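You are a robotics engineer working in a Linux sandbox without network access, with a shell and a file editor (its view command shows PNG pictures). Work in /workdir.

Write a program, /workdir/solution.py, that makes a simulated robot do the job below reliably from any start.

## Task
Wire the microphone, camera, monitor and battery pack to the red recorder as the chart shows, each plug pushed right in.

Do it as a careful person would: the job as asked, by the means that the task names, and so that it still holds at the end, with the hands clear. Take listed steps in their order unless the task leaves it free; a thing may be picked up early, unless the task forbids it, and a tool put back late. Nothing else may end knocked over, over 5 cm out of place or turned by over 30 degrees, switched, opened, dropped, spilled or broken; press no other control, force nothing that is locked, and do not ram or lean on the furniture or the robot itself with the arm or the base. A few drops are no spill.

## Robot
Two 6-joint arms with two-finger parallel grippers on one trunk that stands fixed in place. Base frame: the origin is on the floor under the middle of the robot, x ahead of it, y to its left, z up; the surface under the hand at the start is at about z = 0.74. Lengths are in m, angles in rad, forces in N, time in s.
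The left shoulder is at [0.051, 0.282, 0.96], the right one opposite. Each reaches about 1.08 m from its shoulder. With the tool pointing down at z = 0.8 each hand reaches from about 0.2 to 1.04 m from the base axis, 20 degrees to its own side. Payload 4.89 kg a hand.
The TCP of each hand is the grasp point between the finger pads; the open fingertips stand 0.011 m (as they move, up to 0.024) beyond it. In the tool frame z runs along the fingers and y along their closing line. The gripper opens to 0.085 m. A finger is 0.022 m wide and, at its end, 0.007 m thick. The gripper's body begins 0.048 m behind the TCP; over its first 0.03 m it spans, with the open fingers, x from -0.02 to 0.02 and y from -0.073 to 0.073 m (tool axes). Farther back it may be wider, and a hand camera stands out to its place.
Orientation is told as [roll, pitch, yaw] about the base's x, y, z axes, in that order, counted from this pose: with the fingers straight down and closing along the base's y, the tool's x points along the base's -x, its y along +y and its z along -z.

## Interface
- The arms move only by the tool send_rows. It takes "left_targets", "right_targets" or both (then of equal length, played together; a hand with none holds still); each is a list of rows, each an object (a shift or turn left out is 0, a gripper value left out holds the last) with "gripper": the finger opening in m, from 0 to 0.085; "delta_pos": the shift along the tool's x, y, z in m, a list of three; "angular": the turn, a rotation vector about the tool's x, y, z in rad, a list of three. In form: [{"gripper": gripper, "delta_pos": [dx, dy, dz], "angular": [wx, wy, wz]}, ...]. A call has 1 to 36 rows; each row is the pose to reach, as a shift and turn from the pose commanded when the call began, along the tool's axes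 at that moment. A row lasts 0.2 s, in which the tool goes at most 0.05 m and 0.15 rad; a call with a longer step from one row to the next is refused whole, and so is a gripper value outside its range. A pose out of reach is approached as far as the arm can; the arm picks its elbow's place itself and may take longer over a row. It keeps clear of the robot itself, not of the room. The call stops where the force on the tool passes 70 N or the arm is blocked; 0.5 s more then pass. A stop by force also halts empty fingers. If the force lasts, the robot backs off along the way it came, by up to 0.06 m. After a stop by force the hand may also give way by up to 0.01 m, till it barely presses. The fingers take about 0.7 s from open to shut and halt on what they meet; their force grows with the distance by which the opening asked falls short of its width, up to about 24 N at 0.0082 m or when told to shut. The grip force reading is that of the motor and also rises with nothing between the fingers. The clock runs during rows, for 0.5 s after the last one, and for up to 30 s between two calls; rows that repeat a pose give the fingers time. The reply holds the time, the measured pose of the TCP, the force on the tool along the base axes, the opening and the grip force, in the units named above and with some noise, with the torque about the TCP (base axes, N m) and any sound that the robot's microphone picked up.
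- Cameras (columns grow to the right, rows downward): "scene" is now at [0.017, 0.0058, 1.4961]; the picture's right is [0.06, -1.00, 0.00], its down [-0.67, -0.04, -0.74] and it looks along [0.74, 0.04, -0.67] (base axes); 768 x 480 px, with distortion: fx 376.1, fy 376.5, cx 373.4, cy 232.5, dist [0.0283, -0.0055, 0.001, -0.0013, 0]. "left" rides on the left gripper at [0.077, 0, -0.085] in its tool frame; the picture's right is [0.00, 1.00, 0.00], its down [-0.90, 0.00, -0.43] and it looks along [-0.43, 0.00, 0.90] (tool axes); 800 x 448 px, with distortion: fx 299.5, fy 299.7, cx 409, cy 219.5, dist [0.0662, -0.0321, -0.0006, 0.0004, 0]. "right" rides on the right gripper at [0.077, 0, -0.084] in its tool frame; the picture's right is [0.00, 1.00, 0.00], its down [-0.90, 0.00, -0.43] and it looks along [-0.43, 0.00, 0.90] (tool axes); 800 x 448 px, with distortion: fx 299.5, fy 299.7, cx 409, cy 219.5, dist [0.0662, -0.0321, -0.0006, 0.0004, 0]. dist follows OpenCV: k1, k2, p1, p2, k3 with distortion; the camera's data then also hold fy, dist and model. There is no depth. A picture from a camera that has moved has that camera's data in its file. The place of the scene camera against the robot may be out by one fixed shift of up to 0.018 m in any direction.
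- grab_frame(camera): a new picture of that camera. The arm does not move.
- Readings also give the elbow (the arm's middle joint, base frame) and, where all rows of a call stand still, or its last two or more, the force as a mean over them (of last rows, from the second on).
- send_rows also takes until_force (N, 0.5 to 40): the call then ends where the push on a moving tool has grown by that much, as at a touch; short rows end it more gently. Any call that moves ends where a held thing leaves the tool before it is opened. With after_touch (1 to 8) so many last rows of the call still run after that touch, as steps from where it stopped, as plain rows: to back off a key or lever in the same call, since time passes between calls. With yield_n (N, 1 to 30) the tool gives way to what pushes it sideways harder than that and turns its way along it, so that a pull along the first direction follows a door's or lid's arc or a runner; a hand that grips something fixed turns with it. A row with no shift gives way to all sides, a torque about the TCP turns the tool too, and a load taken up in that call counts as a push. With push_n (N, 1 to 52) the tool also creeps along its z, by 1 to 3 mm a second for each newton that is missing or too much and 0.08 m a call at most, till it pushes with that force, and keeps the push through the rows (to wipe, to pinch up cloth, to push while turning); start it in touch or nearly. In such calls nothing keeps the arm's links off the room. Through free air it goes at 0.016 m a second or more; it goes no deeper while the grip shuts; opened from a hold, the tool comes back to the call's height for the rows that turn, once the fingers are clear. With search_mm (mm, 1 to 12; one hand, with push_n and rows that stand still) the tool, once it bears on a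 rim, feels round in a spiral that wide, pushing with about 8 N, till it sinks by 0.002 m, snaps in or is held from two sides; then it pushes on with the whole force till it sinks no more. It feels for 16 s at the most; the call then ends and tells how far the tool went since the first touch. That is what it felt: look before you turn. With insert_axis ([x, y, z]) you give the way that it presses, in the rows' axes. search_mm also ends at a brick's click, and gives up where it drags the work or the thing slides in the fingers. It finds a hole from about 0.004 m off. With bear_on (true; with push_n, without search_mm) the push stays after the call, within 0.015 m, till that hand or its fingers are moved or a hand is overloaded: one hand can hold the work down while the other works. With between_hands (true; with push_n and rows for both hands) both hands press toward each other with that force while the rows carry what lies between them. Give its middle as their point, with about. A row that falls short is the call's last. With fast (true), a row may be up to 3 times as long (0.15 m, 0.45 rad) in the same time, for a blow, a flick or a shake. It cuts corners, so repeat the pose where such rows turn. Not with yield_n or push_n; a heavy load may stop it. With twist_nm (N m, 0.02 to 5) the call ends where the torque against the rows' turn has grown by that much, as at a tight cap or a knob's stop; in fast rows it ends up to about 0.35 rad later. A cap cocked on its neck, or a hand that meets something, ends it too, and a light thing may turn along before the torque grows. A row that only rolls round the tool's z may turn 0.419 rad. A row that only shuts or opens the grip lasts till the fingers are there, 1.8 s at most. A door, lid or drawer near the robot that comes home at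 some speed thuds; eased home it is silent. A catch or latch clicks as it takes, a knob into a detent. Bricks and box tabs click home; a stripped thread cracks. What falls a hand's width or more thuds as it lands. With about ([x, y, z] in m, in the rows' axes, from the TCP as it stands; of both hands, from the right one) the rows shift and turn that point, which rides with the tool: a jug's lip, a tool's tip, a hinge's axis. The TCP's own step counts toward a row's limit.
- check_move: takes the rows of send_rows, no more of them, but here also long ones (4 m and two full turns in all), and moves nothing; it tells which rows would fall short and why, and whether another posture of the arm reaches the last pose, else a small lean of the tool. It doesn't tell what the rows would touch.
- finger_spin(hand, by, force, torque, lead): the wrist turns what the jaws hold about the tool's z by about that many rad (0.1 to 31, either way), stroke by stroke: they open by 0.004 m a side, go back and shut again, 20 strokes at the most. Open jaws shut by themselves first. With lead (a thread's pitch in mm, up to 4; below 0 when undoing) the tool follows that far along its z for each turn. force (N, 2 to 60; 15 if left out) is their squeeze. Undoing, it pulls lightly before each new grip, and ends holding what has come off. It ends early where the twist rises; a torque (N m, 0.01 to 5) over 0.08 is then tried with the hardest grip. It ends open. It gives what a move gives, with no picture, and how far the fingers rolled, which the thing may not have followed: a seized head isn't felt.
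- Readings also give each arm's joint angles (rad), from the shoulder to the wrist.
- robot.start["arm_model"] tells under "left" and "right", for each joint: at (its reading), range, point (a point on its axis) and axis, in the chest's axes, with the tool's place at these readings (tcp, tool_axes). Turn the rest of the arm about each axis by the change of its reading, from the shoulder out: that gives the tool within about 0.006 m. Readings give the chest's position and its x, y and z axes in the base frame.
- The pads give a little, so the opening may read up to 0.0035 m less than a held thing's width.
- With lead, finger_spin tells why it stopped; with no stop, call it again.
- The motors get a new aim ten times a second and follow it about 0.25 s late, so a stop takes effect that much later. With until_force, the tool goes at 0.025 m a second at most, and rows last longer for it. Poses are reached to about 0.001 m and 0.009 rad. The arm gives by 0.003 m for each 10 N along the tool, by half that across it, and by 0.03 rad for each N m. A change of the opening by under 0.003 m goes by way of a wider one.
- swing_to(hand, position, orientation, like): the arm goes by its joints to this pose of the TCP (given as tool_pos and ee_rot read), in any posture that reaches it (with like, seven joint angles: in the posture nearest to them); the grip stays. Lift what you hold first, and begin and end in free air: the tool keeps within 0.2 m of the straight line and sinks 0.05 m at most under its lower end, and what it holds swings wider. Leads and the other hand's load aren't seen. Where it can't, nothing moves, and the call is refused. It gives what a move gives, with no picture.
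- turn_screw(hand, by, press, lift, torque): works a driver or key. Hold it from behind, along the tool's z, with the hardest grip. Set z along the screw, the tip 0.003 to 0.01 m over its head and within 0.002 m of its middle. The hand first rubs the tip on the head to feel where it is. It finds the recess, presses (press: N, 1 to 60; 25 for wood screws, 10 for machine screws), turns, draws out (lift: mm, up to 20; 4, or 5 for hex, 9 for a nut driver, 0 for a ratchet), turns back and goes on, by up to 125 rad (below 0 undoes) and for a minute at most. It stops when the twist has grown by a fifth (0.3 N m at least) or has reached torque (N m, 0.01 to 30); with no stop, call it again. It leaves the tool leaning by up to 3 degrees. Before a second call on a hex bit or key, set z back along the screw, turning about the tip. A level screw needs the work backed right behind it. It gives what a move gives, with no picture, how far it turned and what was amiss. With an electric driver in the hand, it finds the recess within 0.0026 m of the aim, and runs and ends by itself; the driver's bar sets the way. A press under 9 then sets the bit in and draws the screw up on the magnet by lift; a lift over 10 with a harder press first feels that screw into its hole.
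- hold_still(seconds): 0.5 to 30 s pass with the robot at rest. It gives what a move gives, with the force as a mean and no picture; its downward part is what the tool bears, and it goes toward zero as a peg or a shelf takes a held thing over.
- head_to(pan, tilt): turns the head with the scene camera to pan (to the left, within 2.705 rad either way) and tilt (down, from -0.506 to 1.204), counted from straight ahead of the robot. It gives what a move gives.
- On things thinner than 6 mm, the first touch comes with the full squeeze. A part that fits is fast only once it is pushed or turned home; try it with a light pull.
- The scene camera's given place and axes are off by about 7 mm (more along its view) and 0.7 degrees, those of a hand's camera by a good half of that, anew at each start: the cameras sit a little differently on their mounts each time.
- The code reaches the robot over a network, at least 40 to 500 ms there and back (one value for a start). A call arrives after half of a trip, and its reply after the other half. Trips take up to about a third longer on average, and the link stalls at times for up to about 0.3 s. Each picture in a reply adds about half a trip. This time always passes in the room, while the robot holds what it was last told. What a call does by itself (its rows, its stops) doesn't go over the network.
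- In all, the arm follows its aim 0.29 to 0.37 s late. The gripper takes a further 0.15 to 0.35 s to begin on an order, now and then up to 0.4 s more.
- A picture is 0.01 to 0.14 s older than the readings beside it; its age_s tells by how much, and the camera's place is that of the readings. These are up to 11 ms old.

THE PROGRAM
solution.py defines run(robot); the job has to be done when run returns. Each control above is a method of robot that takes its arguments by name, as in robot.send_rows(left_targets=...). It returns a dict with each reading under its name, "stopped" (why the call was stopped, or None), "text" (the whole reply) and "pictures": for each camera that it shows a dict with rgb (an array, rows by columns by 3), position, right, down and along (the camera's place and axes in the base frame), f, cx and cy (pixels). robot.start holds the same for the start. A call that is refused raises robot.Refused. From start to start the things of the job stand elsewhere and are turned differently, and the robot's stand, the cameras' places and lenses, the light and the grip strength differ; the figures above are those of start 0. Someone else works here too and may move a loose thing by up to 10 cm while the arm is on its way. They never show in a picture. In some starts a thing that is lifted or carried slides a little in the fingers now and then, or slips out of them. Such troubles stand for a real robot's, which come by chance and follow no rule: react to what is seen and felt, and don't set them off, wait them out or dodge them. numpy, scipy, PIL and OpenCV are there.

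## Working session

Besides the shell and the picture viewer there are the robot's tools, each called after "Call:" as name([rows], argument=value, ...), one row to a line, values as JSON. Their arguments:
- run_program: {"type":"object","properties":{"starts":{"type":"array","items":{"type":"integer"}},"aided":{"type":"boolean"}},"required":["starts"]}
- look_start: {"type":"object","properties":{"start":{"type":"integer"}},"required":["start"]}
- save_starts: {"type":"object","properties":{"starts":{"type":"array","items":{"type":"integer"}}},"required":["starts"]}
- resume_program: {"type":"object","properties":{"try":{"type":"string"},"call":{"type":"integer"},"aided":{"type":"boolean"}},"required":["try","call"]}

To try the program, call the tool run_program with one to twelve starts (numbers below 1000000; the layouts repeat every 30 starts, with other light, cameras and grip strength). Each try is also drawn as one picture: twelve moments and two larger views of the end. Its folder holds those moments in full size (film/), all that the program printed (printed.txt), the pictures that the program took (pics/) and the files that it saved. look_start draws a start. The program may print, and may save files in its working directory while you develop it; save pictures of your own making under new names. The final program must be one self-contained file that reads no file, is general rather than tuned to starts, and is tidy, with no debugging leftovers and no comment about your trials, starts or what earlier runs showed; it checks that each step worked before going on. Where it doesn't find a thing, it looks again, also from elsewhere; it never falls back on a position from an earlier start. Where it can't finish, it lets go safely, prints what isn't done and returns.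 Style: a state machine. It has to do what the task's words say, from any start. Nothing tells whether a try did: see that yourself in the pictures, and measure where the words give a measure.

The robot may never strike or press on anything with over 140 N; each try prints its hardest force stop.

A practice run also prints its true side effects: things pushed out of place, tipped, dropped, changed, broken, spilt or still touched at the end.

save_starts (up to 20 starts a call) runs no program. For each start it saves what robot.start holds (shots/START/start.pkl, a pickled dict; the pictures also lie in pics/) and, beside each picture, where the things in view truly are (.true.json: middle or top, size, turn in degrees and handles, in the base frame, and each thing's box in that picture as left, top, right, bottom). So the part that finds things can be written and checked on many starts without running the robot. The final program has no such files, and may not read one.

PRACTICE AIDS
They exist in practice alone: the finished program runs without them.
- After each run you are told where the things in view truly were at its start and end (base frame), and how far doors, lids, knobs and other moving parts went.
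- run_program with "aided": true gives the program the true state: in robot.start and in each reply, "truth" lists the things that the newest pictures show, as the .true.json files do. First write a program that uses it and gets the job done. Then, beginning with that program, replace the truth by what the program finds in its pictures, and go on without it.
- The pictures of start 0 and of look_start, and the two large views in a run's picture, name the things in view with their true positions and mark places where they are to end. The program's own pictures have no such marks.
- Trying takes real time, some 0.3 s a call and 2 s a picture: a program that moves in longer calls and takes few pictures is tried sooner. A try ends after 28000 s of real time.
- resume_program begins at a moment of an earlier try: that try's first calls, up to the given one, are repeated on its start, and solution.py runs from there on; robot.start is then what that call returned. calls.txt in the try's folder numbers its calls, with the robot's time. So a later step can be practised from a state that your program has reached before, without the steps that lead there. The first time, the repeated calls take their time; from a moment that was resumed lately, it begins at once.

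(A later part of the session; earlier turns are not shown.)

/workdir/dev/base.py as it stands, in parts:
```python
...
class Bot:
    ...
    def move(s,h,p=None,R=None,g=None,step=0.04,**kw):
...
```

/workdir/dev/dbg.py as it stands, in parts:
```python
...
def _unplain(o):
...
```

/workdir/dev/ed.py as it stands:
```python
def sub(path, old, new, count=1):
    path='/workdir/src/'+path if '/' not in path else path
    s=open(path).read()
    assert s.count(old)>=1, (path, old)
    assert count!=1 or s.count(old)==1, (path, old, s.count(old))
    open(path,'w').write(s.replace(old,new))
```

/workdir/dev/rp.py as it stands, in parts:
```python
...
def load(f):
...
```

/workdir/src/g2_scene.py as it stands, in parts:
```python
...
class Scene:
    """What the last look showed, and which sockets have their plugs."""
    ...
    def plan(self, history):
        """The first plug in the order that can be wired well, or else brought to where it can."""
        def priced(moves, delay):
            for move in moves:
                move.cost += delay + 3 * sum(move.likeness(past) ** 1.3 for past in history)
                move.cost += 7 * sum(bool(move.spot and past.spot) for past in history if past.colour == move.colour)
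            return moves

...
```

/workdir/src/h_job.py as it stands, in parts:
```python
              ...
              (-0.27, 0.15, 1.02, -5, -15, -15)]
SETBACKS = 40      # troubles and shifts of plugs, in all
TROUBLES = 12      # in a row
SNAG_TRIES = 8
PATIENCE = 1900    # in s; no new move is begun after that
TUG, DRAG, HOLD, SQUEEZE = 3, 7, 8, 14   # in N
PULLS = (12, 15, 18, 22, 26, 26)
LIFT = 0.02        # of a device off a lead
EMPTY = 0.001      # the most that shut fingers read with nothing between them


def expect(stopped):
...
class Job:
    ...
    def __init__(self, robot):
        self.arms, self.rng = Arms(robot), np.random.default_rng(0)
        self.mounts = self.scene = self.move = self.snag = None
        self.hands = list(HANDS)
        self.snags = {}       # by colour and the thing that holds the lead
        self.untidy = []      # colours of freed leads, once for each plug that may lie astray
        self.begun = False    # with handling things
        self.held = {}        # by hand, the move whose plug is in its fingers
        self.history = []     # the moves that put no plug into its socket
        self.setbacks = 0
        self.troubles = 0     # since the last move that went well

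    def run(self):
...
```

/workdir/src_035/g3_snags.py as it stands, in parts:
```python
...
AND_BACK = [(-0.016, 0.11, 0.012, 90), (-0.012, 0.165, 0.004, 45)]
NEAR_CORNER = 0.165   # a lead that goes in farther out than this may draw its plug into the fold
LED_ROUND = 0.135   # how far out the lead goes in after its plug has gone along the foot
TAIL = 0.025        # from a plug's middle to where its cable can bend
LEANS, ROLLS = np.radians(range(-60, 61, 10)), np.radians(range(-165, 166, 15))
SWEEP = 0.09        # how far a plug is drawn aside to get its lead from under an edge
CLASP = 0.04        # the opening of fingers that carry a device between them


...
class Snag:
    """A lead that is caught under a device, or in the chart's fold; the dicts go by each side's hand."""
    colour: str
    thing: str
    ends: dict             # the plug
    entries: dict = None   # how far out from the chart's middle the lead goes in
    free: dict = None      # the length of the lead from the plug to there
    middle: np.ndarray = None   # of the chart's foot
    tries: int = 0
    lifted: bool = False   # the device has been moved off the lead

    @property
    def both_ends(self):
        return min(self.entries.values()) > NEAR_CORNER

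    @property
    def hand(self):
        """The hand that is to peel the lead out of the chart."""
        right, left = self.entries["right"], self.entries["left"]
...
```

```bash
cd /workdir && cat src/b_arm.py src/c_route.py src/d_view.py
```

```text
# ---------------------------------------------------------- the arms as solids

FINGERS_DOWN = np.diag([-1.0, 1.0, -1.0])
ARM_BASE = np.array([0.06, 0.42, 0.96])
UPPER_ARM, FOREARM, WRIST_OFFSET, WRIST_LINK, HAND_LENGTH = 0.425, 0.392, 0.134, 0.1, 0.242
FINGERTIP = 0.0235
ROLL_LIMIT = 2.88


def mirror(hand):
    return np.array([1.0, SIDE[hand], 1.0])


def tilted(hand, p, about_x, about_y, about_z):
    """A tool pose given in degrees for the left hand, mirrored for the right."""
    R = Rotation.from_euler("zxy", [about_z, about_x, about_y], degrees=True).as_matrix()
    m = mirror(hand)
    return Pose(np.asarray(p) * m, R @ FINGERS_DOWN * np.outer(m, m))


class Posture:
    """The arm's links for a stack of tool places and tool directions."""

    def __init__(self, hand, p, z):
        self.m = mirror(hand)
        z = z * self.m
        wrist = p * self.m - HAND_LENGTH * z - ARM_BASE
        radius = np.maximum(np.hypot(wrist[:, 0], wrist[:, 1]), 0.2)
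        swing = yaw_of(wrist) + np.arcsin(WRIST_OFFSET / radius)
        self.out = np.column_stack([np.cos(swing), np.sin(swing), 0 * swing])
        self.across = np.cross(UP, self.out)
        self.z, self.wrist = z, wrist
        self.neutral_x = unit(np.cross(self.across, z))
        self.link = wrist + WRIST_LINK * self.neutral_x
        x, height = np.sum(self.link * self.out, 1), self.link[:, 2]
        self.span = np.hypot(x, height)
        cos_bend = (self.span ** 2 - UPPER_ARM ** 2 - FOREARM ** 2) / (2 * UPPER_ARM * FOREARM)
        bend = np.arccos(np.clip(cos_bend, -1, 1))
        lift = np.arctan2(x, height) - np.arctan2(FOREARM * np.sin(bend),
                                                  UPPER_ARM + FOREARM * np.cos(bend))
        self.elbow = UPPER_ARM * (np.sin(lift)[:, None] * self.out + np.cos(lift)[:, None] * UP)
        # Room, in m, left to the stretched and folded elbow and to the straight wrist.
        self.room = np.minimum.reduce([UPPER_ARM + FOREARM - 0.004 - self.span, self.span - 0.25,
                                       0.2 * (0.92 - np.abs(np.sum(z * self.across, 1)))])

    def roll_of(self, R):
        x = R[..., 0] * self.m
        return np.arctan2(np.sum(x * np.cross(self.z, self.neutral_x), 1),
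                          np.sum(x * self.neutral_x, 1))

    def axes_at(self, roll):
        x = (np.cos(roll)[:, None] * self.neutral_x
             + np.sin(roll)[:, None] * np.cross(self.z, self.neutral_x))
        return frame(self.z * self.m, x * self.m)

    def balls(self):
        """Centres and radii of balls that cover the links up to the wrist."""
        across, link = self.across, self.link
        fore_end = link + 0.127 * across
        balls = [(t * self.elbow - 0.138 * across, 0.065) for t in (0.7, 1.0)]
        balls += [(self.elbow, 0.07)]
        balls += [(self.elbow + t * (fore_end - self.elbow), 0.05) for t in np.linspace(0.2, 1, 7)]
        balls += [(link + t * across, 0.046) for t in (0.15, 0.065, 0.0)]
        balls += [(link + t * across - 0.025 * UP, 0.05) for t in (0.127, 0.065)]
        balls += [(link + t * self.neutral_x, 0.045) for t in (0.025, -0.05)]
        centres = np.stack([centre for centre, _ in balls], 1)
        return (centres + ARM_BASE) * self.m, np.array([radius for _, radius in balls])


def hand_balls(opening):
    """Balls (x, y, z, radius) that cover the gripper, in tool axes."""
    half = opening / 2
    finger = [(x, half + y, z, r) for x in (-0.006, 0.006)
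              for y, z, r in ((0.003, 0.019, 0.005), (0.005, 0.008, 0.007), (0.006, -0.004, 0.007))]
    finger += [(0, 0.6 * half + 0.018, -0.022, 0.016), (0, 0.4 * half + 0.030, -0.046, 0.019),
               (0, 0.048, -0.070, 0.020)]
    body = [(0, 0, -0.062, 0.026), (0, 0, -0.09, 0.038), (-0.036, 0, -0.102, 0.022)]
    body += [(0, 0, z, 0.043) for z in np.linspace(-0.125, -0.275, 5)]
    camera = [(0.082, 0, -0.100, 0.021), (0.056, 0, -0.114, 0.014)]
    return np.array(finger + [(x, -y, z, r) for x, y, z, r in finger] + body + camera)


def finger_balls(opening):
    return hand_balls(opening)[np.r_[0:6, 9:15]]


def body_balls(opening):
    return np.delete(hand_balls(opening), np.r_[0:6, 9:15], 0)


def plug_balls(kind):
    """Balls that cover a plug, in its axes: z toward the tip, y across its width."""
    side = (kind.width - THICK) / 2
    balls = [(0, y, z, 0.0068) for y in {-side, side} for z in (-0.009, 0, 0.009)]
    return np.array(balls + [(0, 0, BODY / 2 + kind.tip - 0.003, 0.003), (0, 0, -0.021, 0.004)])


def placed(pose, balls):
    return np.column_stack([pose.points(balls[:, :3]), balls[:, 3]])


def arm_balls(hand, poses, tool):
    """Centres and radii of the balls on tool and arm, and the room left to the joints."""
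    posture = Posture(hand, poses.p, poses.R[..., 2])
    centres, radii = posture.balls()
    room = np.minimum(posture.room, 0.1 * (ROLL_LIMIT - np.abs(posture.roll_of(poses.R))))
    return (np.concatenate([poses.points(tool[:, :3]), centres], 1),
            np.concatenate([tool[:, 3], radii]), room)


def arm_at(hand, pose, tool):
    centres, radii, _ = arm_balls(hand, stack([pose]), tool)
    return np.column_stack([centres[0], radii])


# ------------------------------------------------------- obstacles and routes

ROW_SHIFT, ROW_TURN = 0.045, 0.14


def box(pose, low, high):
    low, high = np.array(low, float), np.array(high, float)
    return Pose(pose.points([(low + high) / 2])[0], pose.R), (high - low) / 2


def box_distance(solid, points):
    pose, half = solid
    beyond = np.abs(pose.local(points)) - half
    x, y, z = np.moveaxis(beyond, -1, 0)
    return np.sqrt(np.maximum(beyond, 0) ** 2 @ np.ones(3)) + np.minimum(np.maximum(np.maximum(x, y), z), 0)


def device_boxes(name, pose):
    return [box(pose, (u0, v0, 0), (u1, v1, top)) for u0, u1, v0, v1, top in SOLIDS[name]]


def chart_panel(chart):
    """Axes on the chart's face, at its foot: x to the right, y up the slope, z outward."""
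    return chart @ Pose(np.zeros(3), turn(AHEAD, np.pi / 2 - CHART_LEAN))


def chart_boxes(chart):
    half = CHART_WIDTH / 2
    return [box(chart_panel(chart), (-half, 0, -0.06), (half, CHART_SLOPE, 0)),
            box(chart, (-half, 0.11, 0), (half, CHART_DEPTH, 0.19))]


class Obstacles:
    """The table, hard boxes and balls, and places on cables, which give way."""

    def __init__(self, boxes, balls=(), cables=()):
        self.boxes, self.balls = boxes, np.reshape(balls, (-1, 4))
        self.ball_tree = cKDTree(self.balls[:, :3])
        self.cable_tree = cKDTree(np.reshape(cables, (-1, 3)))

    def clearance(self, centres, radii, table=True):
        """Least distance of each set of balls to anything hard."""
        gap, nearest = self.ball_tree.query(centres, distance_upper_bound=0.22)
        gap -= np.append(self.balls[:, 3], 0)[nearest]
        for solid in self.boxes:
            gap = np.minimum(gap, box_distance(solid, centres))
        if table:
            gap = np.minimum(gap, centres[..., 2] - TABLE)
        return (gap - radii).min(-1)

    def cable_clearance(self, centres, radii):
        gap, _ = self.cable_tree.query(centres, eps=0.05, distance_upper_bound=0.09)
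        return (gap - radii).min(-1)


def nearness(gap, scale):
    """A cost that is 1 at a touch and grows e-fold for each scale nearer."""
    return np.exp(np.minimum(-gap / scale, 10))


def pressing(gap, scale):
    """A cost that fades before a touch and grows by 1 for each scale beyond it."""
    return np.logaddexp(0, -gap / scale)


def to_coordinates(hand, pose):
    """Place, lean from the vertical and wrist roll: straight lines in these suit the arm."""
    one = stack([pose])
    z = pose.R[:, 2]
    lean = z[:2] * np.arccos(np.clip(-z[2], -1, 1)) / max(np.hypot(*z[:2]), 1e-9)
    return np.r_[pose.p, lean, Posture(hand, one.p, one.R[..., 2]).roll_of(one.R)]


def leaning_direction(leans):
    """Directions that lean from straight down by some angles ahead and to the left."""
    size = np.linalg.norm(leans, axis=1)
    return np.column_stack([leans * np.sinc(size / np.pi)[:, None], -np.cos(size)])


def from_coordinates(hand, c):
    return Pose(c[:, :3], Posture(hand, c[:, :3], leaning_direction(c[:, 3:5])).axes_at(c[:, 5]))


def along_corners(corners, steps):
    t = np.linspace(0, 1, steps, endpoint=False)[:, None]
    legs = corners[..., :-1, None, :] + t * np.diff(corners, axis=-2)[..., None, :]
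    return np.concatenate([legs.reshape(*corners.shape[:-2], -1, 6), corners[..., -1:, :]], -2)


def rows_between(poses):
    """The share of a row that each step of a path takes."""
    return np.maximum(np.linalg.norm(np.diff(poses.p, axis=-2), axis=-1) / ROW_SHIFT,
                      angle_between(poses.R[..., 1:, :, :], poses.R[..., :-1, :, :]) / ROW_TURN)


def find_route(hand, start, goal, tool, obstacles, rng, tether=None):
    """A dense path of tool poses that is short and keeps well clear, or None.

    A tether (place, length) keeps the fingertips within a cable's length of a place.
    """
    a, b = to_coordinates(hand, start), to_coordinates(hand, goal)
    centres, radii, room = arm_balls(hand, stack([start, goal]), tool)
    least_gap = min(0.004, obstacles.clearance(centres, radii).min() - 0.001)
    least_room = min(0, room[0] - 0.001)

    def judge(vias, steps):
        ends = np.broadcast_to(a, (len(vias), 1, 6)), np.broadcast_to(b, (len(vias), 1, 6))
        c = along_corners(np.concatenate([ends[0], vias, ends[1]], 1), steps)
        poses = from_coordinates(hand, c.reshape(-1, 6))
        centres, radii, room = arm_balls(hand, poses, tool)
        gap = obstacles.clearance(centres, radii)
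        barred = (gap < least_gap) | (room < least_room)
        pain = 40 * nearness(gap, 0.008) + 30 * nearness(room, 0.002) + 200 * barred
        pain += 30 * pressing(obstacles.cable_clearance(centres, radii), 0.01)
        if tether:
            tips = poses.p + FINGERTIP * poses.R[..., 2]
            pain += 3000 * np.maximum(distance(tips, tether[0]) - tether[1], 0)
        shape = c.shape[:2]
        poses = Pose(poses.p.reshape(*shape, 3), poses.R.reshape(*shape, 3, 3))
        pain = pain.reshape(shape)
        cost = np.sum(rows_between(poses) * (1 + np.maximum(pain[:, 1:], pain[:, :-1])), 1)
        return cost, barred.reshape(shape).any(1), poses

    def ways_out(end, pose, other):
        back, rise, share = rng.uniform(0, (0.14, 0.2, 0.4), (70, 3)).T[..., None] * (
            rng.random((3, 70, 1)) < 0.7)
        return end + np.r_[UP, 0, 0, 0] * rise - np.r_[pose.R[:, 2], 0, 0, 0] * back + share * (other - end)

    spread = np.array([0.04, 0.04, 0.04, 0.2, 0.2, 0.2]) + 0.1 * np.abs(b - a)
    for _ in range(3):
        vias = np.stack([ways_out(a, start, b), ways_out(b, goal, a)], 1)
        for size in (1, 0.8, 0.5, 0.3):
            best = vias[np.argsort(judge(vias, 11)[0])[:6]]
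            steps = size * spread * rng.standard_normal((36, 2, 6)) * (rng.random((36, 2, 6)) < 0.5)
            vias = np.concatenate([best, np.tile(best, (6, 1, 1)) + steps])
        cost, barred, paths = judge(vias[np.argsort(judge(vias, 11)[0])[:4]], 60)
        if not barred.all():
            return paths[np.argmin(np.where(barred, np.inf, cost))]
    return None


def straight_path(*corners):
    """A dense path through poses, straight from each to the next."""
    t = np.linspace(0, 1, 41)
    legs = []
    for a, b in zip(corners, corners[1:]):
        rotation = Rotation.from_matrix(a.R.T @ b.R).as_rotvec()
        legs.append(Pose(a.p + t[:, None] * (b.p - a.p), a.R @ turn(rotation, t)))
    return stack(legs)


# --------------------------------------------------------------------- pictures

# Outline of one finger in tool axes: its distance from the middle, as a share of
# half the opening plus a constant, and its place along the tool.
FINGER_OUTLINE = np.array([(1, -0.0005, 0.026), (1, 0.0090, 0.026), (1, 0.0160, 0.012),
                           (1, 0.0200, -0.016), (0.7, 0.045, -0.030), (0, 0.085, -0.068),
                           (0, 0.0, -0.068), (0, 0.0, -0.048), (1, -0.0005, -0.030)])


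def blur(image, sigma):
    return cv2.GaussianBlur(image, (0, 0), sigma)


def ramp(value, low, high):
    return np.clip((value - low) / (high - low), 0, 1)


def tint(rgb, colour):
    """A measure that is higher on a thing of this colour than round it, by about 1."""
    r, g, b = cv2.split(rgb)
    if colour == "red":
        return (r - g - np.abs(g - b)) / (r + 25) / 0.27
    if colour == "blue":
        return (b - np.maximum(r, g)) / (b + 25) / 0.22
    if colour == "yellow":
        return (g - b - np.abs(r - g)) / (g + 60) / 0.22
    return np.log(np.minimum(np.minimum(r, g), b) + 10) / 0.1


def lay(image, homography, shape, interpolation):
    """An image's values on a grid, and each cell's depth before the camera."""
    a, b, c = np.float32(homography[2])
    i, j = (np.arange(n, dtype=np.float32) for n in shape)
    return (cv2.warpPerspective(image, homography, shape, flags=interpolation | cv2.WARP_INVERSE_MAP),
            a * i + (b * j + c)[:, None])


class View:
    """A hand camera's picture, undistorted, with the robot's own parts masked."""

    def __init__(self, hand, picture, tool, opening, arms):
        self.hand, self.tool, self.opening, self.arms = hand, tool, opening, arms
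        self.K = np.array([[picture["f"], 0, picture["cx"] - 0.5],
                           [0, picture["fy"], picture["cy"] - 0.5], [0, 0, 1]])
        self.size = picture["rgb"].shape[1::-1]
        maps = cv2.initUndistortRectifyMap(self.K, np.array(picture["dist"], float), None, self.K,
                                           self.size, cv2.CV_32FC1)
        self.raw = cv2.remap(np.asarray(picture["rgb"], np.uint8), *maps, cv2.INTER_CUBIC)
        self.inside = ((np.minimum(*maps) > 2) & (maps[0] < self.size[0] - 3)
                       & (maps[1] < self.size[1] - 3))
        axes = np.column_stack([picture["right"], picture["down"], picture["along"]])
        self.nominal = self.camera = Pose(np.array(picture["position"], float), axes)
        self.balance = np.ones(3)
        self.mask_robot()

    @property
    def rgb(self):
        return cv2.transform(np.float32(self.raw), np.diag(1 / self.balance))

    def calibrate(self, mount):
        self.camera, self.balance = mount.corrected(self), mount.balance
        self.mask_robot()
        return self

    def project(self, points):
        q = self.camera.local(points) @ self.K.T
        return q[..., :2] / np.maximum(q[..., 2:], 1e-3), q[..., 2]

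    def rays(self, step):
        """Unit directions through the middles of blocks of step by step pixels."""
        u, v = np.meshgrid(*(np.arange(0, n, step) + (step - 1) / 2 for n in self.size))
        return unit(np.dstack([u, v, np.ones_like(u)]) @ (self.camera.R @ np.linalg.inv(self.K)).T)

    def mask_robot(self):
        offsets, radii = self.arms[:, :3] - self.camera.p, self.arms[:, 3] + 0.006
        reach = np.sqrt(np.maximum(np.sum(offsets ** 2, 1) - radii ** 2, 1e-4))
        hit = (self.rays(8) @ offsets.T > reach).any(-1).astype(np.uint8)
        hit = cv2.resize(hit, self.size, interpolation=cv2.INTER_NEAREST)
        share, constant, z = FINGER_OUTLINE.T
        for side, x in itertools.product((-1, 1), (-0.011, 0, 0.011)):
            outline = np.column_stack([x + 0 * z, side * (share * self.opening / 2 + constant), z])
            cv2.fillPoly(hit, [np.int32(self.project(self.tool.points(outline))[0].round())], 1)
        self.clear = self.inside & (hit == 0)

    def table_colour(self):
        rays = self.rays(4)
        spots = self.camera.p + rays * (TABLE - self.camera.p[2]) / np.minimum(rays[..., 2:], -1e-3)
        near = np.linalg.norm(spots - [0.85, -0.03, TABLE], axis=-1) < 0.3
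        colours = self.raw[::4, ::4][near & self.clear[::4, ::4]].astype(float)
        colours = colours[(colours.min(1) > 0.6 * colours.max(1)) & (colours.max(1) < 250)]
        return colours[colours.sum(1) > np.median(colours.sum(1))]

    def homography(self, plane, pitch):
        """The matrix that takes a grid in a plane's x and y to pixels, times their depth."""
        return self.K @ self.camera.R.T @ np.column_stack([pitch * plane.R[:, :2],
                                                           plane.p - self.camera.p])

    def on_plane(self, image, plane, pitch, shape):
        """The image laid on a grid in a plane, and how well each cell is seen."""
        homography = self.homography(plane, pitch)
        laid, depth = lay(image, homography, shape, cv2.INTER_LINEAR)
        seen, _ = lay(np.float32(self.clear), homography, shape, cv2.INTER_LINEAR)
        height = max(plane.local(self.camera.p)[2], 1e-6)
        blurring = np.maximum(depth, 1e-3) ** 3 / height / (self.K[0, 0] * 0.001) ** 2
        return laid, np.float32((seen > 0.99) * (depth > 0.02) / (0.5 + blurring) ** 2)


# ------------------------------------------------------------------ calibration

@dataclass
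class Mount:
    """How a hand's camera really sits, and its colour cast."""
    shift: np.ndarray
    twist: np.ndarray
    offset: np.ndarray
    balance: np.ndarray = field(default_factory=lambda: np.ones(3))

    def corrected(self, view):
        return Pose(view.nominal.p + view.tool.R @ self.shift + self.offset,
                    view.nominal.R @ Rotation.from_rotvec(self.twist).as_matrix())


class Matches:
    """Features that were recognised in two views."""

    def __init__(self, views):
        self.views = views
        sift = cv2.SIFT_create(1500, contrastThreshold=0.02, enable_precise_upscale=True)
        rays, looks = [], []
        for view in views:
            grey = cv2.createCLAHE(2.0, (8, 4)).apply(cv2.cvtColor(view.raw, cv2.COLOR_RGB2GRAY))
            points, look = sift.detectAndCompute(grey, view.clear.astype(np.uint8))
            rays.append(np.array([(*point.pt, 1) for point in points]) @ np.linalg.inv(view.K).T)
            looks.append(np.sqrt(look / look.sum(1, keepdims=True)))
        found = [(i, j, rays[i][best.queryIdx], rays[j][best.trainIdx])
                 for i, j in itertools.combinations(range(len(views)), 2)
                 for best, second in cv2.BFMatcher().knnMatch(looks[i], looks[j], k=2)
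                 if best.distance < 0.75 * second.distance]
        self.i, self.j, self.a, self.b = (np.array(column) for column in zip(*found))

    def intersect(self, cameras):
        """Each feature's place, and by how many pixels its two rays miss each other."""
        first, second = cameras[self.i], cameras[self.j]
        a, b = (first.R @ self.a[..., None])[..., 0], (second.R @ self.b[..., None])[..., 0]
        base, normal = second.p - first.p, np.cross(a, b)
        slopes = np.hstack([(np.cross(b, base)[:, None] @ first.R)[:, 0, :2],
                            (np.cross(base, a)[:, None] @ second.R)[:, 0, :2]])
        miss = self.views[0].K[0, 0] * np.sum(normal * base, 1) / np.linalg.norm(slopes, axis=1)
        depth = np.sum(np.cross(base, b) * normal, 1) / np.sum(normal ** 2, 1)
        places = first.p + depth[:, None] * a
        return np.where((depth > 0.15)[:, None], places, np.nan), miss


def find_mounts(views):
    """Calibrate both cameras so that the views agree; also gives the features' places."""
    matches = Matches(views)
    spread = np.repeat([0.005, 0.01, 0.005, 0.01, 0.002], 3)

    def mounts(x):
        return {"left": Mount(x[0:3], x[3:6], -x[12:] / 2),
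                "right": Mount(x[6:9], x[9:12], x[12:] / 2)}

    def intersect(x):
        return matches.intersect(stack([mounts(x)[view.hand].corrected(view) for view in views]))

    x = np.zeros(15)
    for tolerance in (12, 3, 1.2):
        places, miss = intersect(x)
        good = (np.abs(miss) < tolerance) & (places[:, 2] > -0.2) & (places[:, 2] < TABLE + 0.23)
        if good.sum() < 80:
            raise Trouble("the survey pictures have too little in common")
        x = least_squares(lambda x: np.r_[intersect(x)[1][good], 0.3 * x / spread], x,
                          loss="soft_l1", f_scale=0.3, x_scale=spread).x
    result = mounts(x)
    for hand, mount in result.items():
        colours = np.concatenate([view.table_colour() for view in views if view.hand == hand])
        mount.balance = np.median(colours / colours.mean(1, keepdims=True), 0)
    places, miss = intersect(x)
    return result, places[good & (np.abs(miss) < 0.7)]
```

```bash
cd /workdir && cat src/e1_devices.py src/e2_room.py src/e3_leads.py | cut -c1-200
```

```text
# ---------------------------------------------------------- finding the devices

# Each face as patches (u0, u1, v0, v1 in mm, shade): first its outline, then its
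# labels and other marks.  The sockets are added from the wiring.
PATCHES = {
    "recorder": [(-100, 100, -52, 52, 0), (-44, 44, 16, 41, -0.8), (-39, 40, 25, 32, 0.3),
                 (-78, -60, -9, -2, 0.7), (-40, -5, -8.5, -2.5, 0.7), (8, 39, -8.5, -2.5, 0.7),
                 (52, 87, -8.5, -2.5, 0.7)],
    "camera": [(-45, 44.5, -11, 52, 0), (5, 23, 28.5, 35.5, 0.9), (-35, -25, 32, 42, 0.3)],
    "battery": [(-40, 40, -52, 52, 0), (-9, 9, -7, 0, 0.7), (-20, 20, 26, 34, 0.7)],
    "microphone": [(-42, 42, -55, 55, 0), (-9, 9, -17, -10, 0.9)],
    "monitor": [(-62, 62, -55, 25, 0), (-5, 5, -17, -9, 0.9)],
}
PAINT = {"recorder": "red", "battery": "blue"}
DEVICE_FIT = 0.18
SURE_FIT = {"recorder": 0.42, "camera": 0.45, "battery": 0.48, "microphone": 0.7, "monitor": 0.7}


def face_features(logs, pitch):
    """Small light and dark marks, and the direction of edges, in layers of log colour."""
    grey = sum(logs) / len(logs)
    sharp = max(0.0008 / pitch, 0.5)
    marks = np.tanh((blur(grey, sharp) - blur(grey, 0.005 / pitch)) / 0.2)
    xx = yy = xy = 0
    for layer in logs:
        gx, gy = (cv2.Sobel(blur(layer, sharp), -1, *d, scale=0.001 / pitch / 8)
                  for d in ((1, 0), (0, 1)))
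        xx, yy, xy = xx + gx * gx, yy + gy * gy, xy + gx * gy
    strength = xx + yy + len(logs) * 0.04 ** 2
    return [marks, (xx - yy) / strength, 2 * xy / strength]


def face_drawing(name, pitch, cells):
    """A device's face on a grid round its middle, and how far inside it each cell lies."""
    patches = list(PATCHES[name])
    for socket in SOCKETS:
        if socket.device == name:
            u, v = 1000 * socket.u, 1000 * socket.v
            a, b = {"red": (1.7, 1.7), "white": (2.7, 2.7)}.get(socket.colour, (2.3, 6.8))
            patches += [(u - a - 1.5, u + a + 1.5, v - b - 1.5, v + b + 1.5, 0.4),
                        (u - a, u + a, v - b, v + b, -0.8)]
    v, u = 1000 * pitch * (np.indices((2 * cells + 1,) * 2) - cells)
    depths = [np.min([u - u0, u1 - u, v - v0, v1 - v], 0) for u0, u1, v0, v1, _ in patches]
    shade = np.full(u.shape, 0.7)
    for depth, patch in zip(depths, patches):
        shade += (patch[-1] - shade) * ramp(depth, -600 * pitch, 600 * pitch)
    return np.float32(np.dstack([shade, depths[0]]))


def face_pattern(drawing, angle, pitch):
    """The features and the paint that a face shows when it is turned by an angle."""
    size = drawing.shape[:2]
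    matrix = cv2.getRotationMatrix2D((size[0] // 2,) * 2, -np.degrees(angle), 1)
    shade, depth = cv2.split(cv2.warpAffine(drawing, matrix, size, flags=cv2.INTER_CUBIC,
                                            borderMode=cv2.BORDER_REPLICATE))
    marks, *edges = face_features([shade], pitch)
    pattern = np.float32([2 * marks * ramp(depth, 6, 10), *edges, 0.1 * (depth > 0)])
    return pattern / np.sum(pattern ** 2)


def match_device(views, name, guess, reach, turns, pitch):
    """The best pose within a reach (u, v) of a guess, and how well it fits, from 0 to about 1."""
    cells = int((np.abs(PATCHES[name][0]).max() * 0.00115 + 0.025) / pitch)
    steps = np.int32(np.array(reach) / pitch)
    shape = [fft.next_fast_len(int(2 * (n + cells) + 1), real=True) for n in steps]
    plane = guess @ Pose(np.r_[-pitch * (steps + cells), FACE[name]], np.eye(3))
    total, weights = 0, 1e-3
    for view in views:
        laid, weight = view.on_plane(view.rgb, plane, pitch, shape)
        weight = cv2.erode(weight, np.ones((int(0.004 / pitch) * 2 + 1,) * 2))
        if weight.any():
            paint = (ramp(tint(laid, PAINT[name]), 0.3, 1.2) if name in PAINT
                     else ramp(-laid[..., 1], -110, -70))
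            features = np.float32([*face_features(cv2.split(np.log(laid + 8)), pitch), paint])
            total, weights = total + weight * features, weights + weight
    if not np.ndim(total):
        return guess, 0.0
    seen, drawing, scores = fft.rfft2(total / weights), face_drawing(name, pitch, cells), []
    for angle in turns:
        pattern = fft.rfft2(face_pattern(drawing, angle, pitch), shape[::-1])
        match = fft.irfft2(np.sum(seen * pattern.conj(), 0), shape[::-1])
        scores.append(match[:2 * steps[1] + 1, :2 * steps[0] + 1])
    k, j, i = peak(np.array(scores))
    step = Pose(np.r_[pitch * ([i, j] - steps), 0], turn(UP, np.interp(k, range(len(turns)), turns)))
    return guess @ step, float(np.max(scores))


def peak(scores):
    """Where an array is highest, to a fraction of a cell."""
    best = np.array(np.unravel_index(np.argmax(scores), scores.shape))
    place = best.astype(float)
    for axis, step in enumerate(np.eye(scores.ndim, dtype=int)):
        if 0 < best[axis] < scores.shape[axis] - 1:
            a, b, c = (scores[tuple(best + k * step)] for k in (-1, 0, 1))
            place[axis] += (c - a) / (2 * (2 * b - a - c) + 1e-12)
    return place


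def find_device(views, name, guess, reach):
    """A device's pose and its fit: at a guess if it fits well there, else anywhere within a reach (u, v)."""
    def settle(pose):
        return match_device(views, name, pose, (0.005, 0.005), np.linspace(-0.06, 0.06, 9), 0.0006)

    pose, fit = settle(guess)
    if fit > SURE_FIT[name] and distance(pose.p, guess.p) < 0.004 and angle_between(pose.R, guess.R) < 0.045:
        return pose, fit
    return settle(match_device(views, name, guess, reach, np.linspace(-0.9, 0.9, 37), 0.002)[0])


def locate(views, name, guess, reach):
    pose, fit = find_device(views, name, guess, reach)
    if fit < DEVICE_FIT:
        raise Trouble(f"the {name} was not found")
    return pose


# ------------------------------------------------------- the chart and the room

def find_chart(views, features, recorder):
    """The middle of the chart's foot, from the print on its leaning face."""
    offset = features - recorder.p
    x, y, z = features[(offset[:, 2] > 0.04) & (offset[:, 0] > 0.15)
                       & (np.abs(offset[:, 1]) < 0.26)].T
    if len(x) < 15:
        raise Trouble("the chart was not seen")
    foot = x - (z - TABLE) * np.tan(CHART_LEAN)
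    middle, slope = least_squares(lambda c: c[0] + c[1] * y - foot, [np.median(foot), 0],
                                  loss="cauchy", f_scale=0.002).x
    chart = on_table(middle, 0, -np.pi / 2 - np.arctan(slope))
    # Its light edges give its place sideways.
    strip = chart_panel(chart) @ Pose(np.array([-0.4, 0.02, 0]), np.eye(3))
    steps, weights = 0, 1e-3
    for view in views:
        laid, weight = view.on_plane(tint(view.rgb, "white") / 2, strip, 0.001, (800, 60))
        weight = np.minimum(weight[:, 6:], weight[:, :-6])
        steps += np.sum(weight * np.tanh(laid[:, 6:] - laid[:, :-6]), 0)
        weights += weight.sum(0)
    steps, width = steps / weights, round(1000 * CHART_WIDTH)
    edge = 0.001 * np.argmax(gaussian_filter(steps[:-width] - steps[width:], 2)) - 0.397
    return chart.shifted(chart.R[:, 0] * (edge + CHART_WIDTH / 2))


@dataclass
class Room:
    """Where the solid things stand."""
    chart: Pose
    devices: dict

    def solids(self):
        """Boxes by name; the walls and the neighbouring work are placed by the chart."""
        bench = on_table(*self.chart.p[:2], 0)
        boxes = {name: device_boxes(name, pose) for name, pose in self.devices.items()}
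        boxes["plate"] = [box(self.devices["camera"], *CAMERA_PLATE)]
        boxes["chart"] = chart_boxes(self.chart)
        boxes["walls"] = [box(bench, (0.19, -1, -1), (1, 1, 1)), box(bench, (-1, -1, -1), (1, -0.565, 1))]
        boxes["neighbours"] = [box(bench, (-0.05, 0.46, 0), (1, 1, 0.27)),
                               box(bench, (-0.36, 0.46, 0), (1, 1, 0.04))]
        boxes["table"] = [box(bench, (-0.37, -1, -0.1), (1, 1, 0))]
        return boxes

    def boxes(self):
        """All that stands above the table."""
        return [solid for name, solids in self.solids().items() if name != "table" for solid in solids]

    def mouth(self, socket):
        """The middle of a socket's opening, with the device's axes."""
        return self.devices[socket.device] @ Pose(
            np.array([socket.u, socket.v, FACE[socket.device]]), np.eye(3))

    def seated(self, socket, spin=0.0):
        """The pose of a plug that is pushed right into a socket, turned about its own axis."""
        mouth = self.mouth(socket)
        R = frame(-UP, mouth.R[:, 0]) @ turn(UP, spin)
        return Pose(np.broadcast_to(mouth.p + BODY / 2 * UP, R.shape[:-1]), R)


# ------------------------------------------------------------ finding the leads

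# Things against which a lead of a colour cannot be told apart.
CAMOUFLAGE = {"red": ("recorder", "print", "neighbours"), "blue": ("battery", "print", "neighbours"),
              "yellow": ("print", "neighbours"), "white": ("plate", "chart", "neighbours")}
BLANK = 0.025   # the chart bears no print up to this height
VOXEL = 0.003
TINT_UNIT = 400   # tints are stored as whole numbers
PLUG_FIT = {"red": 0.47, "blue": 0.45, "yellow": 0.45, "white": 0.52}


def ray_lengths(origin, rays, solids):
    """How far each ray goes before it meets one of the boxes."""
    lengths = np.full(rays.shape[:-1], 9.0)
    for pose, half in solids:
        start, inverse = pose.local(origin), 1 / (rays @ pose.R + 1e-9)
        middle, spread = -start * inverse, half * np.abs(inverse)
        enter, leave = (middle - spread).max(-1), (middle + spread).min(-1)
        lengths = np.where((enter < leave) & (enter > 0), np.minimum(lengths, enter), lengths)
    return lengths


def surround(rgb, view, rays):
    """The white tint that is left where all light things as narrow as a plug are taken away."""
    depth = (view.camera.p[2] - TABLE) / np.maximum(-rays[..., 2], 0.1) * (rays @ view.camera.R[:, 2])
    width = cv2.resize(np.float32(0.02 * view.K[0, 0] / np.maximum(depth, 0.05)), view.size)
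    brightest = blur(np.maximum.reduce(cv2.split(rgb)), 1.0)
    brightest = around = cv2.morphologyEx(brightest, cv2.MORPH_CLOSE, np.ones((7, 7)))
    for least, size in ((0, 13), (13, 19), (19, 27), (27, 39), (39, 55)):
        opened = cv2.morphologyEx(brightest, cv2.MORPH_OPEN, np.ones((size, size)))
        around = np.where(width > least, opened, around)
    return tint(cv2.merge([around] * 3), "white")


class Sight:
    """What one view tells about the leads, given where the solid things stand."""

    def __init__(self, view, room):
        def enlarged(image):
            return cv2.resize(cv2.erode(np.float32(image), np.ones((2, 2))), view.size,
                              interpolation=cv2.INTER_NEAREST)

        self.view, rgb, rays = view, view.rgb, view.rays(4)
        lengths = {name: ray_lengths(view.camera.p, rays, solids)
                   for name, solids in room.solids().items()}
        free = np.minimum.reduce(list(lengths.values()))
        printed = view.camera.p[2] + lengths["chart"] * rays[..., 2] > TABLE + BLANK
        lengths["print"] = np.where(printed, lengths["chart"], 9)
        self.depth = enlarged(free * (rays @ view.camera.R[:, 2]) + 0.01) * view.clear
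        self.tints, votes = {}, []
        for colour in LEADS:
            backdrop = np.minimum.reduce([lengths[name] for name in CAMOUFLAGE[colour]])
            plain = view.clear * enlarged((backdrop > free) | (free == 9))
            share = tint(rgb, colour)
            self.tints[colour] = np.int16(TINT_UNIT * np.maximum(share, 0))
            if colour == "white":
                share -= surround(rgb, view, rays)
            votes.append(np.uint8(plain * (1 + 20 * ramp(share, 0.3, 1.1))))
        # One layer a colour: 0 where the view cannot tell, else from 1 (no) to 21 (yes).
        self.votes = cv2.merge(votes)

    def sample(self, colour, points):
        """A colour's tint at points in space, and whether the view can tell it there."""
        pixels, depth = self.view.project(points)
        pixels = np.float32(pixels).reshape(-1, points.shape[-2], 2)
        values = cv2.remap(self.tints[colour], pixels, None, cv2.INTER_LINEAR) / TINT_UNIT
        votes = cv2.remap(self.votes, pixels, None, cv2.INTER_NEAREST)[..., list(LEADS).index(colour)]
        free = cv2.remap(self.depth, pixels, None, cv2.INTER_NEAREST) * (votes > 0)
        return values.reshape(depth.shape), (depth > 0.03) & (depth < free.reshape(depth.shape))

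    def support(self, colour, points):
        """1 where the view shows a lead at points in space, below 0 where it shows none."""
        pixels, depth = self.view.project(points)
        values, votes, free = (cv2.remap(image, np.float32(pixels)[:, None], None, cv2.INTER_NEAREST)[:, 0]
                               for image in (self.tints[colour], self.votes, self.depth))
        votes = votes[:, list(LEADS).index(colour)]
        unsure = 0.3 if colour == "white" else 0.6 * ramp(values / TINT_UNIT, 0.3, 1.1)
        return (np.where(votes > 0, (votes - 1.0) / 16, unsure) - 0.3) * (depth > 0.03) * (depth < free)


def find_cables(sights, room):
    """For each colour, the places (x, y, z, agreement) where the views agree on a lead."""
    corner, shape, places = room.chart.p + [-0.47, -0.54, 0.002], (200, 335), []
    for layer in range(85):
        plane = Pose(corner + layer * VOXEL * UP, np.eye(3))
        votes, voters = np.zeros((2, *shape[::-1], len(LEADS)), np.uint8)
        for sight in sights:
            homography = sight.view.homography(plane, VOXEL)
            vote, _ = lay(sight.votes, homography, shape, cv2.INTER_NEAREST)
            free, depth = lay(sight.depth, homography, shape, cv2.INTER_NEAREST)
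            vote = cv2.copyTo(vote, np.uint8((depth > 0.03) & (depth < free)))
            votes += vote
            voters += vote > 0
        agreement = (votes - voters) / np.float32(20) / np.maximum(voters, 3)
        j, i, colour = np.nonzero(agreement > 0.5)
        places.append(np.column_stack([plane.p + VOXEL * np.column_stack([i, j, 0 * i]),
                                       agreement[j, i, colour], colour]))
    places = np.concatenate(places)
    places = places[Obstacles(room.boxes()).clearance(places[:, None, :3], 0, table=False) > 0.002]
    return {colour: places[places[:, 4] == k, :4] for k, colour in enumerate(LEADS)}


def follow_lead(sights, room, colour, start, end):
    """The score and the places of the likeliest course of a cable from one plug to the other."""
    rng, solids, step = np.random.default_rng(0), Obstacles(room.boxes()), 0.012
    paths, scores = start.points([(0, 0, -0.015), (0, 0, -0.015 - step)])[None], np.zeros(1)
    for left in np.arange(LEADS[colour].length - 2 * step, 0, -step):
        stem = min(left, 0.03)
        goal = end.p - (0.015 + stem) * end.R[:, 2]
        parents = np.arange(8000) % len(paths)
        before = unit(paths[parents, -1] - paths[parents, -2])
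        heading = unit(before + rng.choice((0.08, 0.25), (8000, 1)) * rng.standard_normal((8000, 3)))
        places = paths[parents, -1] + step * heading
        scores = scores[parents] + sum(sight.support(colour, places) for sight in sights)
        scores -= 4 * np.sum((heading - before) ** 2, 1)
        scores += 300 * np.minimum(solids.clearance(places[:, None], 0), 0)
        outlook = scores - 300 * np.maximum(distance(places, goal) - (left - stem), 0)
        order = np.argsort(-outlook)
        _, first = np.unique(np.round(places[order] / 0.005) @ [1, 1e3, 1e6], return_index=True)
        kept = order[np.sort(first)[:500]]
        paths, scores = np.concatenate([paths[parents[kept]], places[kept, None]], 1), scores[kept]
    return outlook.max(), np.linspace(paths[0, :-1], paths[0, 1:], 3, endpoint=False).reshape(-1, 3)


def run_lengths(places):
    """For each place, how far the unbroken run of places stretches that it belongs to."""
    cells, cell_of = np.unique(np.round(places[:, :3] / 0.006), axis=0, return_inverse=True)
    tree = cKDTree(cells)
    count, run_of = connected_components(tree.sparse_distance_matrix(tree, 2.1))
    lengths = [0.006 * np.linalg.norm(np.ptp(cells[run_of == run], axis=0)) for run in range(count)]
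    return np.array(lengths)[run_of[cell_of]]


def outline(kind, plugs, eye):
    """Points on the outlines of plugs as seen from an eye, outward directions, and lengths."""
    view = unit((plugs.inverse() @ Pose(eye, np.eye(3))).p)[:, None, :]
    rounding = 0.004
    body = np.array([THICK / 2 - rounding, kind.width / 2 - rounding, BODY / 2])
    steps = {0: (-1, 1), 1: (-1, 0, 1) if kind.flat else (-1, 1), 2: (-0.84, -0.42, 0, 0.42, 0.84)}
    edges = [(axis, side, step, 1) for axis in range(3) for side in (-1, 1) for step in steps[axis]]
    edges += [(2, side, step, 0) for side in (-1, 1) for step in (-1.25, -1.55, -1.85)]
    axis, side, step, on_body = np.array(edges).T[..., None]
    along = np.eye(3)[np.int32(axis[:, 0])]
    normal = side * np.cross(view, along)
    share = np.linalg.norm(normal, axis=-1, keepdims=True) + 1e-9
    normal = normal / share
    points = along * step * body + (1 - along) * np.tanh(30 * normal) * body * on_body
    points += normal * [1, 1, 0] * np.where(on_body, rounding, 0.003)
    turned = np.swapaxes(plugs.R, 1, 2)
    return plugs.p[:, None] + points @ turned, normal @ turned, share[..., 0]


def outline_fit(sights, colour, plugs, reach):
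    """How well the plugs' outlines show in the views (0 to 1), and in how many views."""
    total = weights = views = 0
    for sight in sights:
        points, normals, lengths = outline(LEADS[colour], plugs, sight.view.camera.p)
        inner, inner_seen = sight.sample(colour, points - reach * normals)
        outer, outer_seen = sight.sample(colour, points + reach * normals)
        seen = lengths * inner_seen * outer_seen / lengths.sum(1, keepdims=True)
        nearness = 1 / np.linalg.norm(plugs.p - sight.view.camera.p, axis=1)
        total = total + nearness * np.sum(seen * np.tanh(inner - outer), 1)
        weights = weights + nearness * (0.7 * seen.sum(1) + 0.3 * (seen.sum(1) > 0))
        views = views + seen.sum(1)
    return total / (weights + 1), views


def lowest_point(kind, plugs):
    return plugs.p[..., 2] - np.abs(plugs.R[..., 2, :]) @ [THICK / 2, kind.width / 2, BODY / 2]


def improve(score, poses, spread, sizes):
    """The best pose near the given ones, by drawing ever closer round the best so far.

    The spread is in the poses' own axes: three shifts and three turns.
    """
    rng = np.random.default_rng(0)
    for size in sizes:
        best = poses[np.argsort(-score(poses, size))[:8]]
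        steps = size * np.array(spread) * rng.standard_normal((160, 6)) * (rng.random((160, 6)) < 0.6)
        steps = Pose(steps[:, :3], Rotation.from_rotvec(steps[:, 3:]).as_matrix())
        poses = stack([best, best[np.arange(160) % len(best.p)] @ steps])
    return poses[np.argmax(score(poses, size))]


def settle_plug(sights, colour, place):
    """Fit a loose plug near a place to the views; it most likely lies flat on the table."""
    kind = LEADS[colour]

    def score(plugs, size):
        height = lowest_point(kind, plugs) - TABLE
        tilt = np.hypot(plugs.R[:, 2, 2], plugs.R[:, 2, 1] * plugs.R[:, 2, 0])
        doubt = np.tanh(tilt / 0.15) + np.tanh(np.maximum(height, 0) / 0.003)
        return (outline_fit(sights, colour, plugs, 0.0012 + 0.002 * size)[0]
                - (0.08 if colour == "white" else 0.03) * doubt + 30 * np.minimum(height, 0))

    yaw, pitch, roll, slide = combinations(np.radians(range(0, 360, 15)), (-1, -0.5, 0, 0.5, 1),
                                           (0, np.pi / 2)[:1 + kind.flat], (-0.003, 0.003))
    R = turn(UP, yaw) @ turn(LEFT, pitch) @ frame(AHEAD, UP) @ turn(UP, roll)
    raised = Pose(place + slide[:, None] * R[..., 2], R)
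    lying = raised[pitch == 0]
    lying = lying.shifted(np.outer(TABLE - lowest_point(kind, lying), UP))
    spread = (0.003, 0.003, 0.003, 0.15, 0.15, 0.3 * kind.flat)
    rough = improve(score, stack([raised, lying]), spread, (1, 0.8, 0.6, 0.5))
    slide, flip = combinations(np.arange(-0.012, 0.0121, 0.002), (0, np.pi))
    either_way = rough @ Pose(np.outer(slide, UP), turn(AHEAD, flip))
    plug = improve(score, either_way, spread, np.geomspace(0.6, 0.1, 9))
    height = lowest_point(kind, plug) - TABLE
    return plug.shifted(-height * UP) if height < 0.0035 else plug


def find_plugs(sights, colour, places, wanted):
    """The loose plugs of a lead: where it is thickest, and the views show a plug's outline."""
    tree, found = cKDTree(places[:, :3]), []
    # A plug most likely lies low; a white patch with no cable to it may be anything.
    doubt = 0.08 * ramp(places[:, 2] - TABLE, 0.02, 0.07)
    if colour == "white":
        doubt = 2 * doubt + 0.15 * ramp(-run_lengths(places), -0.11, -0.05)
    bulk = np.array([np.sum(places[near, 3] ** 3)
                     for near in tree.query_ball_point(places[:, :3], 0.0095)])
    bulk = bulk * (1 - 3 * doubt) * (places[:, 2] < TABLE + 0.13)
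    for _ in range(6 * wanted + 2):
        if sum(margin > 0.1 for margin, _ in found) >= wanted or bulk.max(initial=0) < 5:
            break
        place, its_doubt = places[np.argmax(bulk), :3], doubt[np.argmax(bulk)]
        near = [sight for sight in sights if sight.sample(colour, place[None])[1][0]]
        plug = settle_plug(near, colour, place)
        (fit,), (count,) = outline_fit(near, colour, stack([plug]), 0.0018)
        margin = fit - PLUG_FIT[colour] - its_doubt - 0.05 * max(2.5 - count, 0)
        rivals = [other for other in found if np.linalg.norm(other[1].p - plug.p) < 0.013]
        if margin > max((other[0] for other in rivals), default=0):
            found = [other for other in found if not any(other is rival for rival in rivals)]
            found.append((margin, plug))
        if margin > 0.1:
            bulk[tree.query_ball_point(plug.p, 0.022)] = 0
        bulk[tree.query_ball_point(place, 0.016)] = 0
    return [plug for _, plug in sorted(found, key=lambda other: -other[0])[:wanted]]


def confirm_plug(sight, colour, plug):
    """A plug's pose, corrected by a close view, or None if it is not there."""
    sideways, best = unit(np.cross(UP, plug.R[:, 2]) + 1e-6 * LEFT), plug
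    for size in (1, 0.5, 0.2):
        shift, slide, yaw = size * combinations(*(np.linspace(-x, x, 7) for x in (0.005, 0.006, 0.12)))
        plugs = Pose(best.p + np.outer(shift, sideways) + np.outer(slide, plug.R[:, 2]),
                     turn(UP, yaw) @ best.R)
        fits = outline_fit([sight], colour, plugs, 0.001 + 0.002 * size)[0]
        best = plugs[np.argmax(fits - 20 * np.abs(plug.local(plugs.p)[:, 2]))]
    (fit,), (seen,) = outline_fit([sight], colour, stack([best]), 0.0018)
    if seen < 0.7:
        return plug
    return best if fit > 0.45 else None


def trace_cable(places, plug):
    """Poses along the cable behind a plug, with z toward the plug."""
    line = list(plug.points([(0, 0, -0.015), (0, 0, -0.03)]))
    for _ in range(6):
        near = places[distance(places, line[-1] + 0.016 * unit(line[-1] - line[-2])) < 0.011]
        if not len(near):
            break
        x, y, z = near.mean(0)
        line.append(np.array([x, y, z if z > TABLE + 0.01 else TABLE + CABLE / 2]))
    return [Pose(here, frame(before - after, UP)) for before, here, after in zip(line[1:], line[2:], line[3:])]
```

```bash
cd /workdir && cat > /tmp/e2.py <<'EOF'
exec(open('/workdir/dev/ed.py').read())
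sub('g2_scene.py', '''                move.cost += 7 * sum(bool(move.spot and past.spot) for past in history if past.colour == move.colour)''',
'''                move.cost += 7 * sum(bool(move.spot and past.spot) for past in history
                                     if past.colour == move.colour)''')
sub('g3_snags.py', '''NEAR_CORNER = 0.165   # a lead that goes in farther out than this may draw its plug into the fold
LED_ROUND = 0.135   # how far out the lead goes in after its plug has gone along the foot
TAIL = 0.025        # from a plug's middle to where its cable can bend
LEANS, ROLLS = np.radians(range(-60, 61, 10)), np.radians(range(-165, 166, 15))
SWEEP = 0.09        # how far a plug is drawn aside to get its lead from under an edge
CLASP = 0.04        # the opening of fingers that carry a device between them
''', '''NEAR_CORNER = 0.165   # a lead that goes in farther out than this may draw its plug into the fold
LED_ROUND = 0.135     # how far out the lead goes in after its plug has gone along the foot
TAIL = 0.025          # from a plug's middle to where its cable can bend
SWEEP = 0.09          # how far a plug is drawn aside to get its lead from under an edge
CLASP = 0.04          # the opening of fingers that carry a device between them
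LEANS, ROLLS = np.radians(range(-60, 61, 10)), np.radians(range(-165, 166, 15))
''')
sub('g3_snags.py', '''    ends: dict             # the plug
    entries: dict = None   # how far out from the chart's middle the lead goes in
    free: dict = None      # the length of the lead from the plug to there
    middle: np.ndarray = None   # of the chart's foot
    tries: int = 0
    lifted: bool = False   # the device has been moved off the lead
''', '''    ends: dict                  # the plug
    entries: dict = None        # how far out from the chart's middle the lead goes in
    free: dict = None           # the length of the lead from the plug to there
    middle: np.ndarray = None   # of the chart's foot
    tries: int = 0
    lifted: bool = False        # the device has been moved off the lead
''')
sub('h_job.py', '''SETBACKS = 40      # troubles and shifts of plugs, in all
TROUBLES = 12      # in a row
SNAG_TRIES = 8
PATIENCE = 1900    # in s; no new move is begun after that
TUG, DRAG, HOLD, SQUEEZE = 3, 7, 8, 14   # in N
PULLS = (12, 15, 18, 22, 26, 26)
LIFT = 0.02        # of a device off a lead
EMPTY = 0.001      # the most that shut fingers read with nothing between them
''', '''SETBACKS = 40     # troubles and shifts of plugs, in all
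TROUBLES = 12     # in a row
SNAG_TRIES = 8    # for each caught lead
PATIENCE = 1900   # in s; no new move is begun after that
LIFT = 0.02       # of a device off a lead
EMPTY = 0.001     # the most that shut fingers read with nothing between them
# Forces, in N.
TUG, DRAG, HOLD, SQUEEZE = 3, 7, 8, 14
PULLS = (12, 15, 18, 22, 26, 26)
''')
sub('h_job.py', '''        self.hands = list(HANDS)
        self.snags = {}       # by colour and the thing that holds the lead
        self.untidy = []      # colours of freed leads, once for each plug that may lie astray
        self.begun = False    # with handling things
        self.held = {}        # by hand, the move whose plug is in its fingers
        self.history = []     # the moves that put no plug into its socket
        self.setbacks = 0
        self.troubles = 0     # since the last move that went well
''', '''        self.hands = list(HANDS)   # those whose fingers work
        self.snags = {}            # by colour and the thing that holds the lead
        self.untidy = []           # colours of freed leads, once for each plug that may lie astray
        self.begun = False         # with handling things
        self.held = {}             # by hand, the move whose plug is in its fingers
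        self.history = []          # the moves that put no plug into its socket
        self.setbacks = 0
        self.troubles = 0          # since the last move that went well
''')
EOF
python3 /tmp/e2.py; cat dev/fk.sh; sed -n '/^def _plain/,/^class _Robot/p' dev/dbg.py; cat > /tmp/p2.py <<'EOF'
exec(open('dev/lib.py').read()); exec(open('dev/rp.py').read())
Scene.hands=list(HANDS)
for f in ['runs/035_start254/009_survey.pkl']:
    d=pickle.load(open(f,'rb')); a=_unplain(d['after']); sc=a['scene']
    m=sc.plan([]); print(m.hand,m.colour,m.socket,m.cost,m.grasp.cost)
    sc.hands=['left']
    m=sc.plan([]); print(m.hand,m.colour,m.socket,m.cost,m.grasp.cost)
EOF
python3 /tmp/p2.py
```

```text
#!/bin/bash
cd /workdir; A=(); B=(); i=0; for n in $@; do if ((i++%2)); then A+=($n); else B+=($n); fi; done
(python3 dev/fake.py ${A[@]} 2>&1 | cut -c1-200) & (python3 dev/fake.py ${B[@]} 2>&1 | cut -c1-200); wait
for n in $@; do echo "-- $n"; grep -E "hold |haul|plan .* shift|TROUBLE" /tmp/f$n/log.txt | cut -c1-200; done
def _plain(o):
    if isinstance(o,Pose): return ('P',np.array(o.p),np.array(o.R))
    if isinstance(o,Socket): return ('S',_ALL.index(o))
    if isinstance(o,dict): return {_plain(k):_plain(v) for k,v in o.items()}
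    if isinstance(o,(list,set)): return [_plain(v) for v in o]
    if isinstance(o,(Room,Scene,Mount,Move,Grasp,Snag)): return ('O',type(o).__name__,_plain(o.__dict__))
    return o
def _unplain(o):
    if isinstance(o,tuple) and o and isinstance(o[0],str):
        if o[0]=='P': return Pose(o[1],o[2])
        if o[0]=='S': return _ALL[o[1]]
        if o[0]=='O':
            x=object.__new__(globals()[o[1]]); x.__dict__.update(_unplain(o[2]))
            if o[1]=='Scene' and isinstance(x.plugged,list): x.plugged={s:0.0 for s in x.plugged}; x.doubted=[]
            return x
    if isinstance(o,dict): return {_unplain(k):_unplain(v) for k,v in o.items()}
    if isinstance(o,list): return [_unplain(v) for v in o]
    return o
class _Robot:
right blue blue plug in recorder CAMERA 21.78081479565818 17.64102294031709
left blue None 34.16603074937044 15.558035725095884
```

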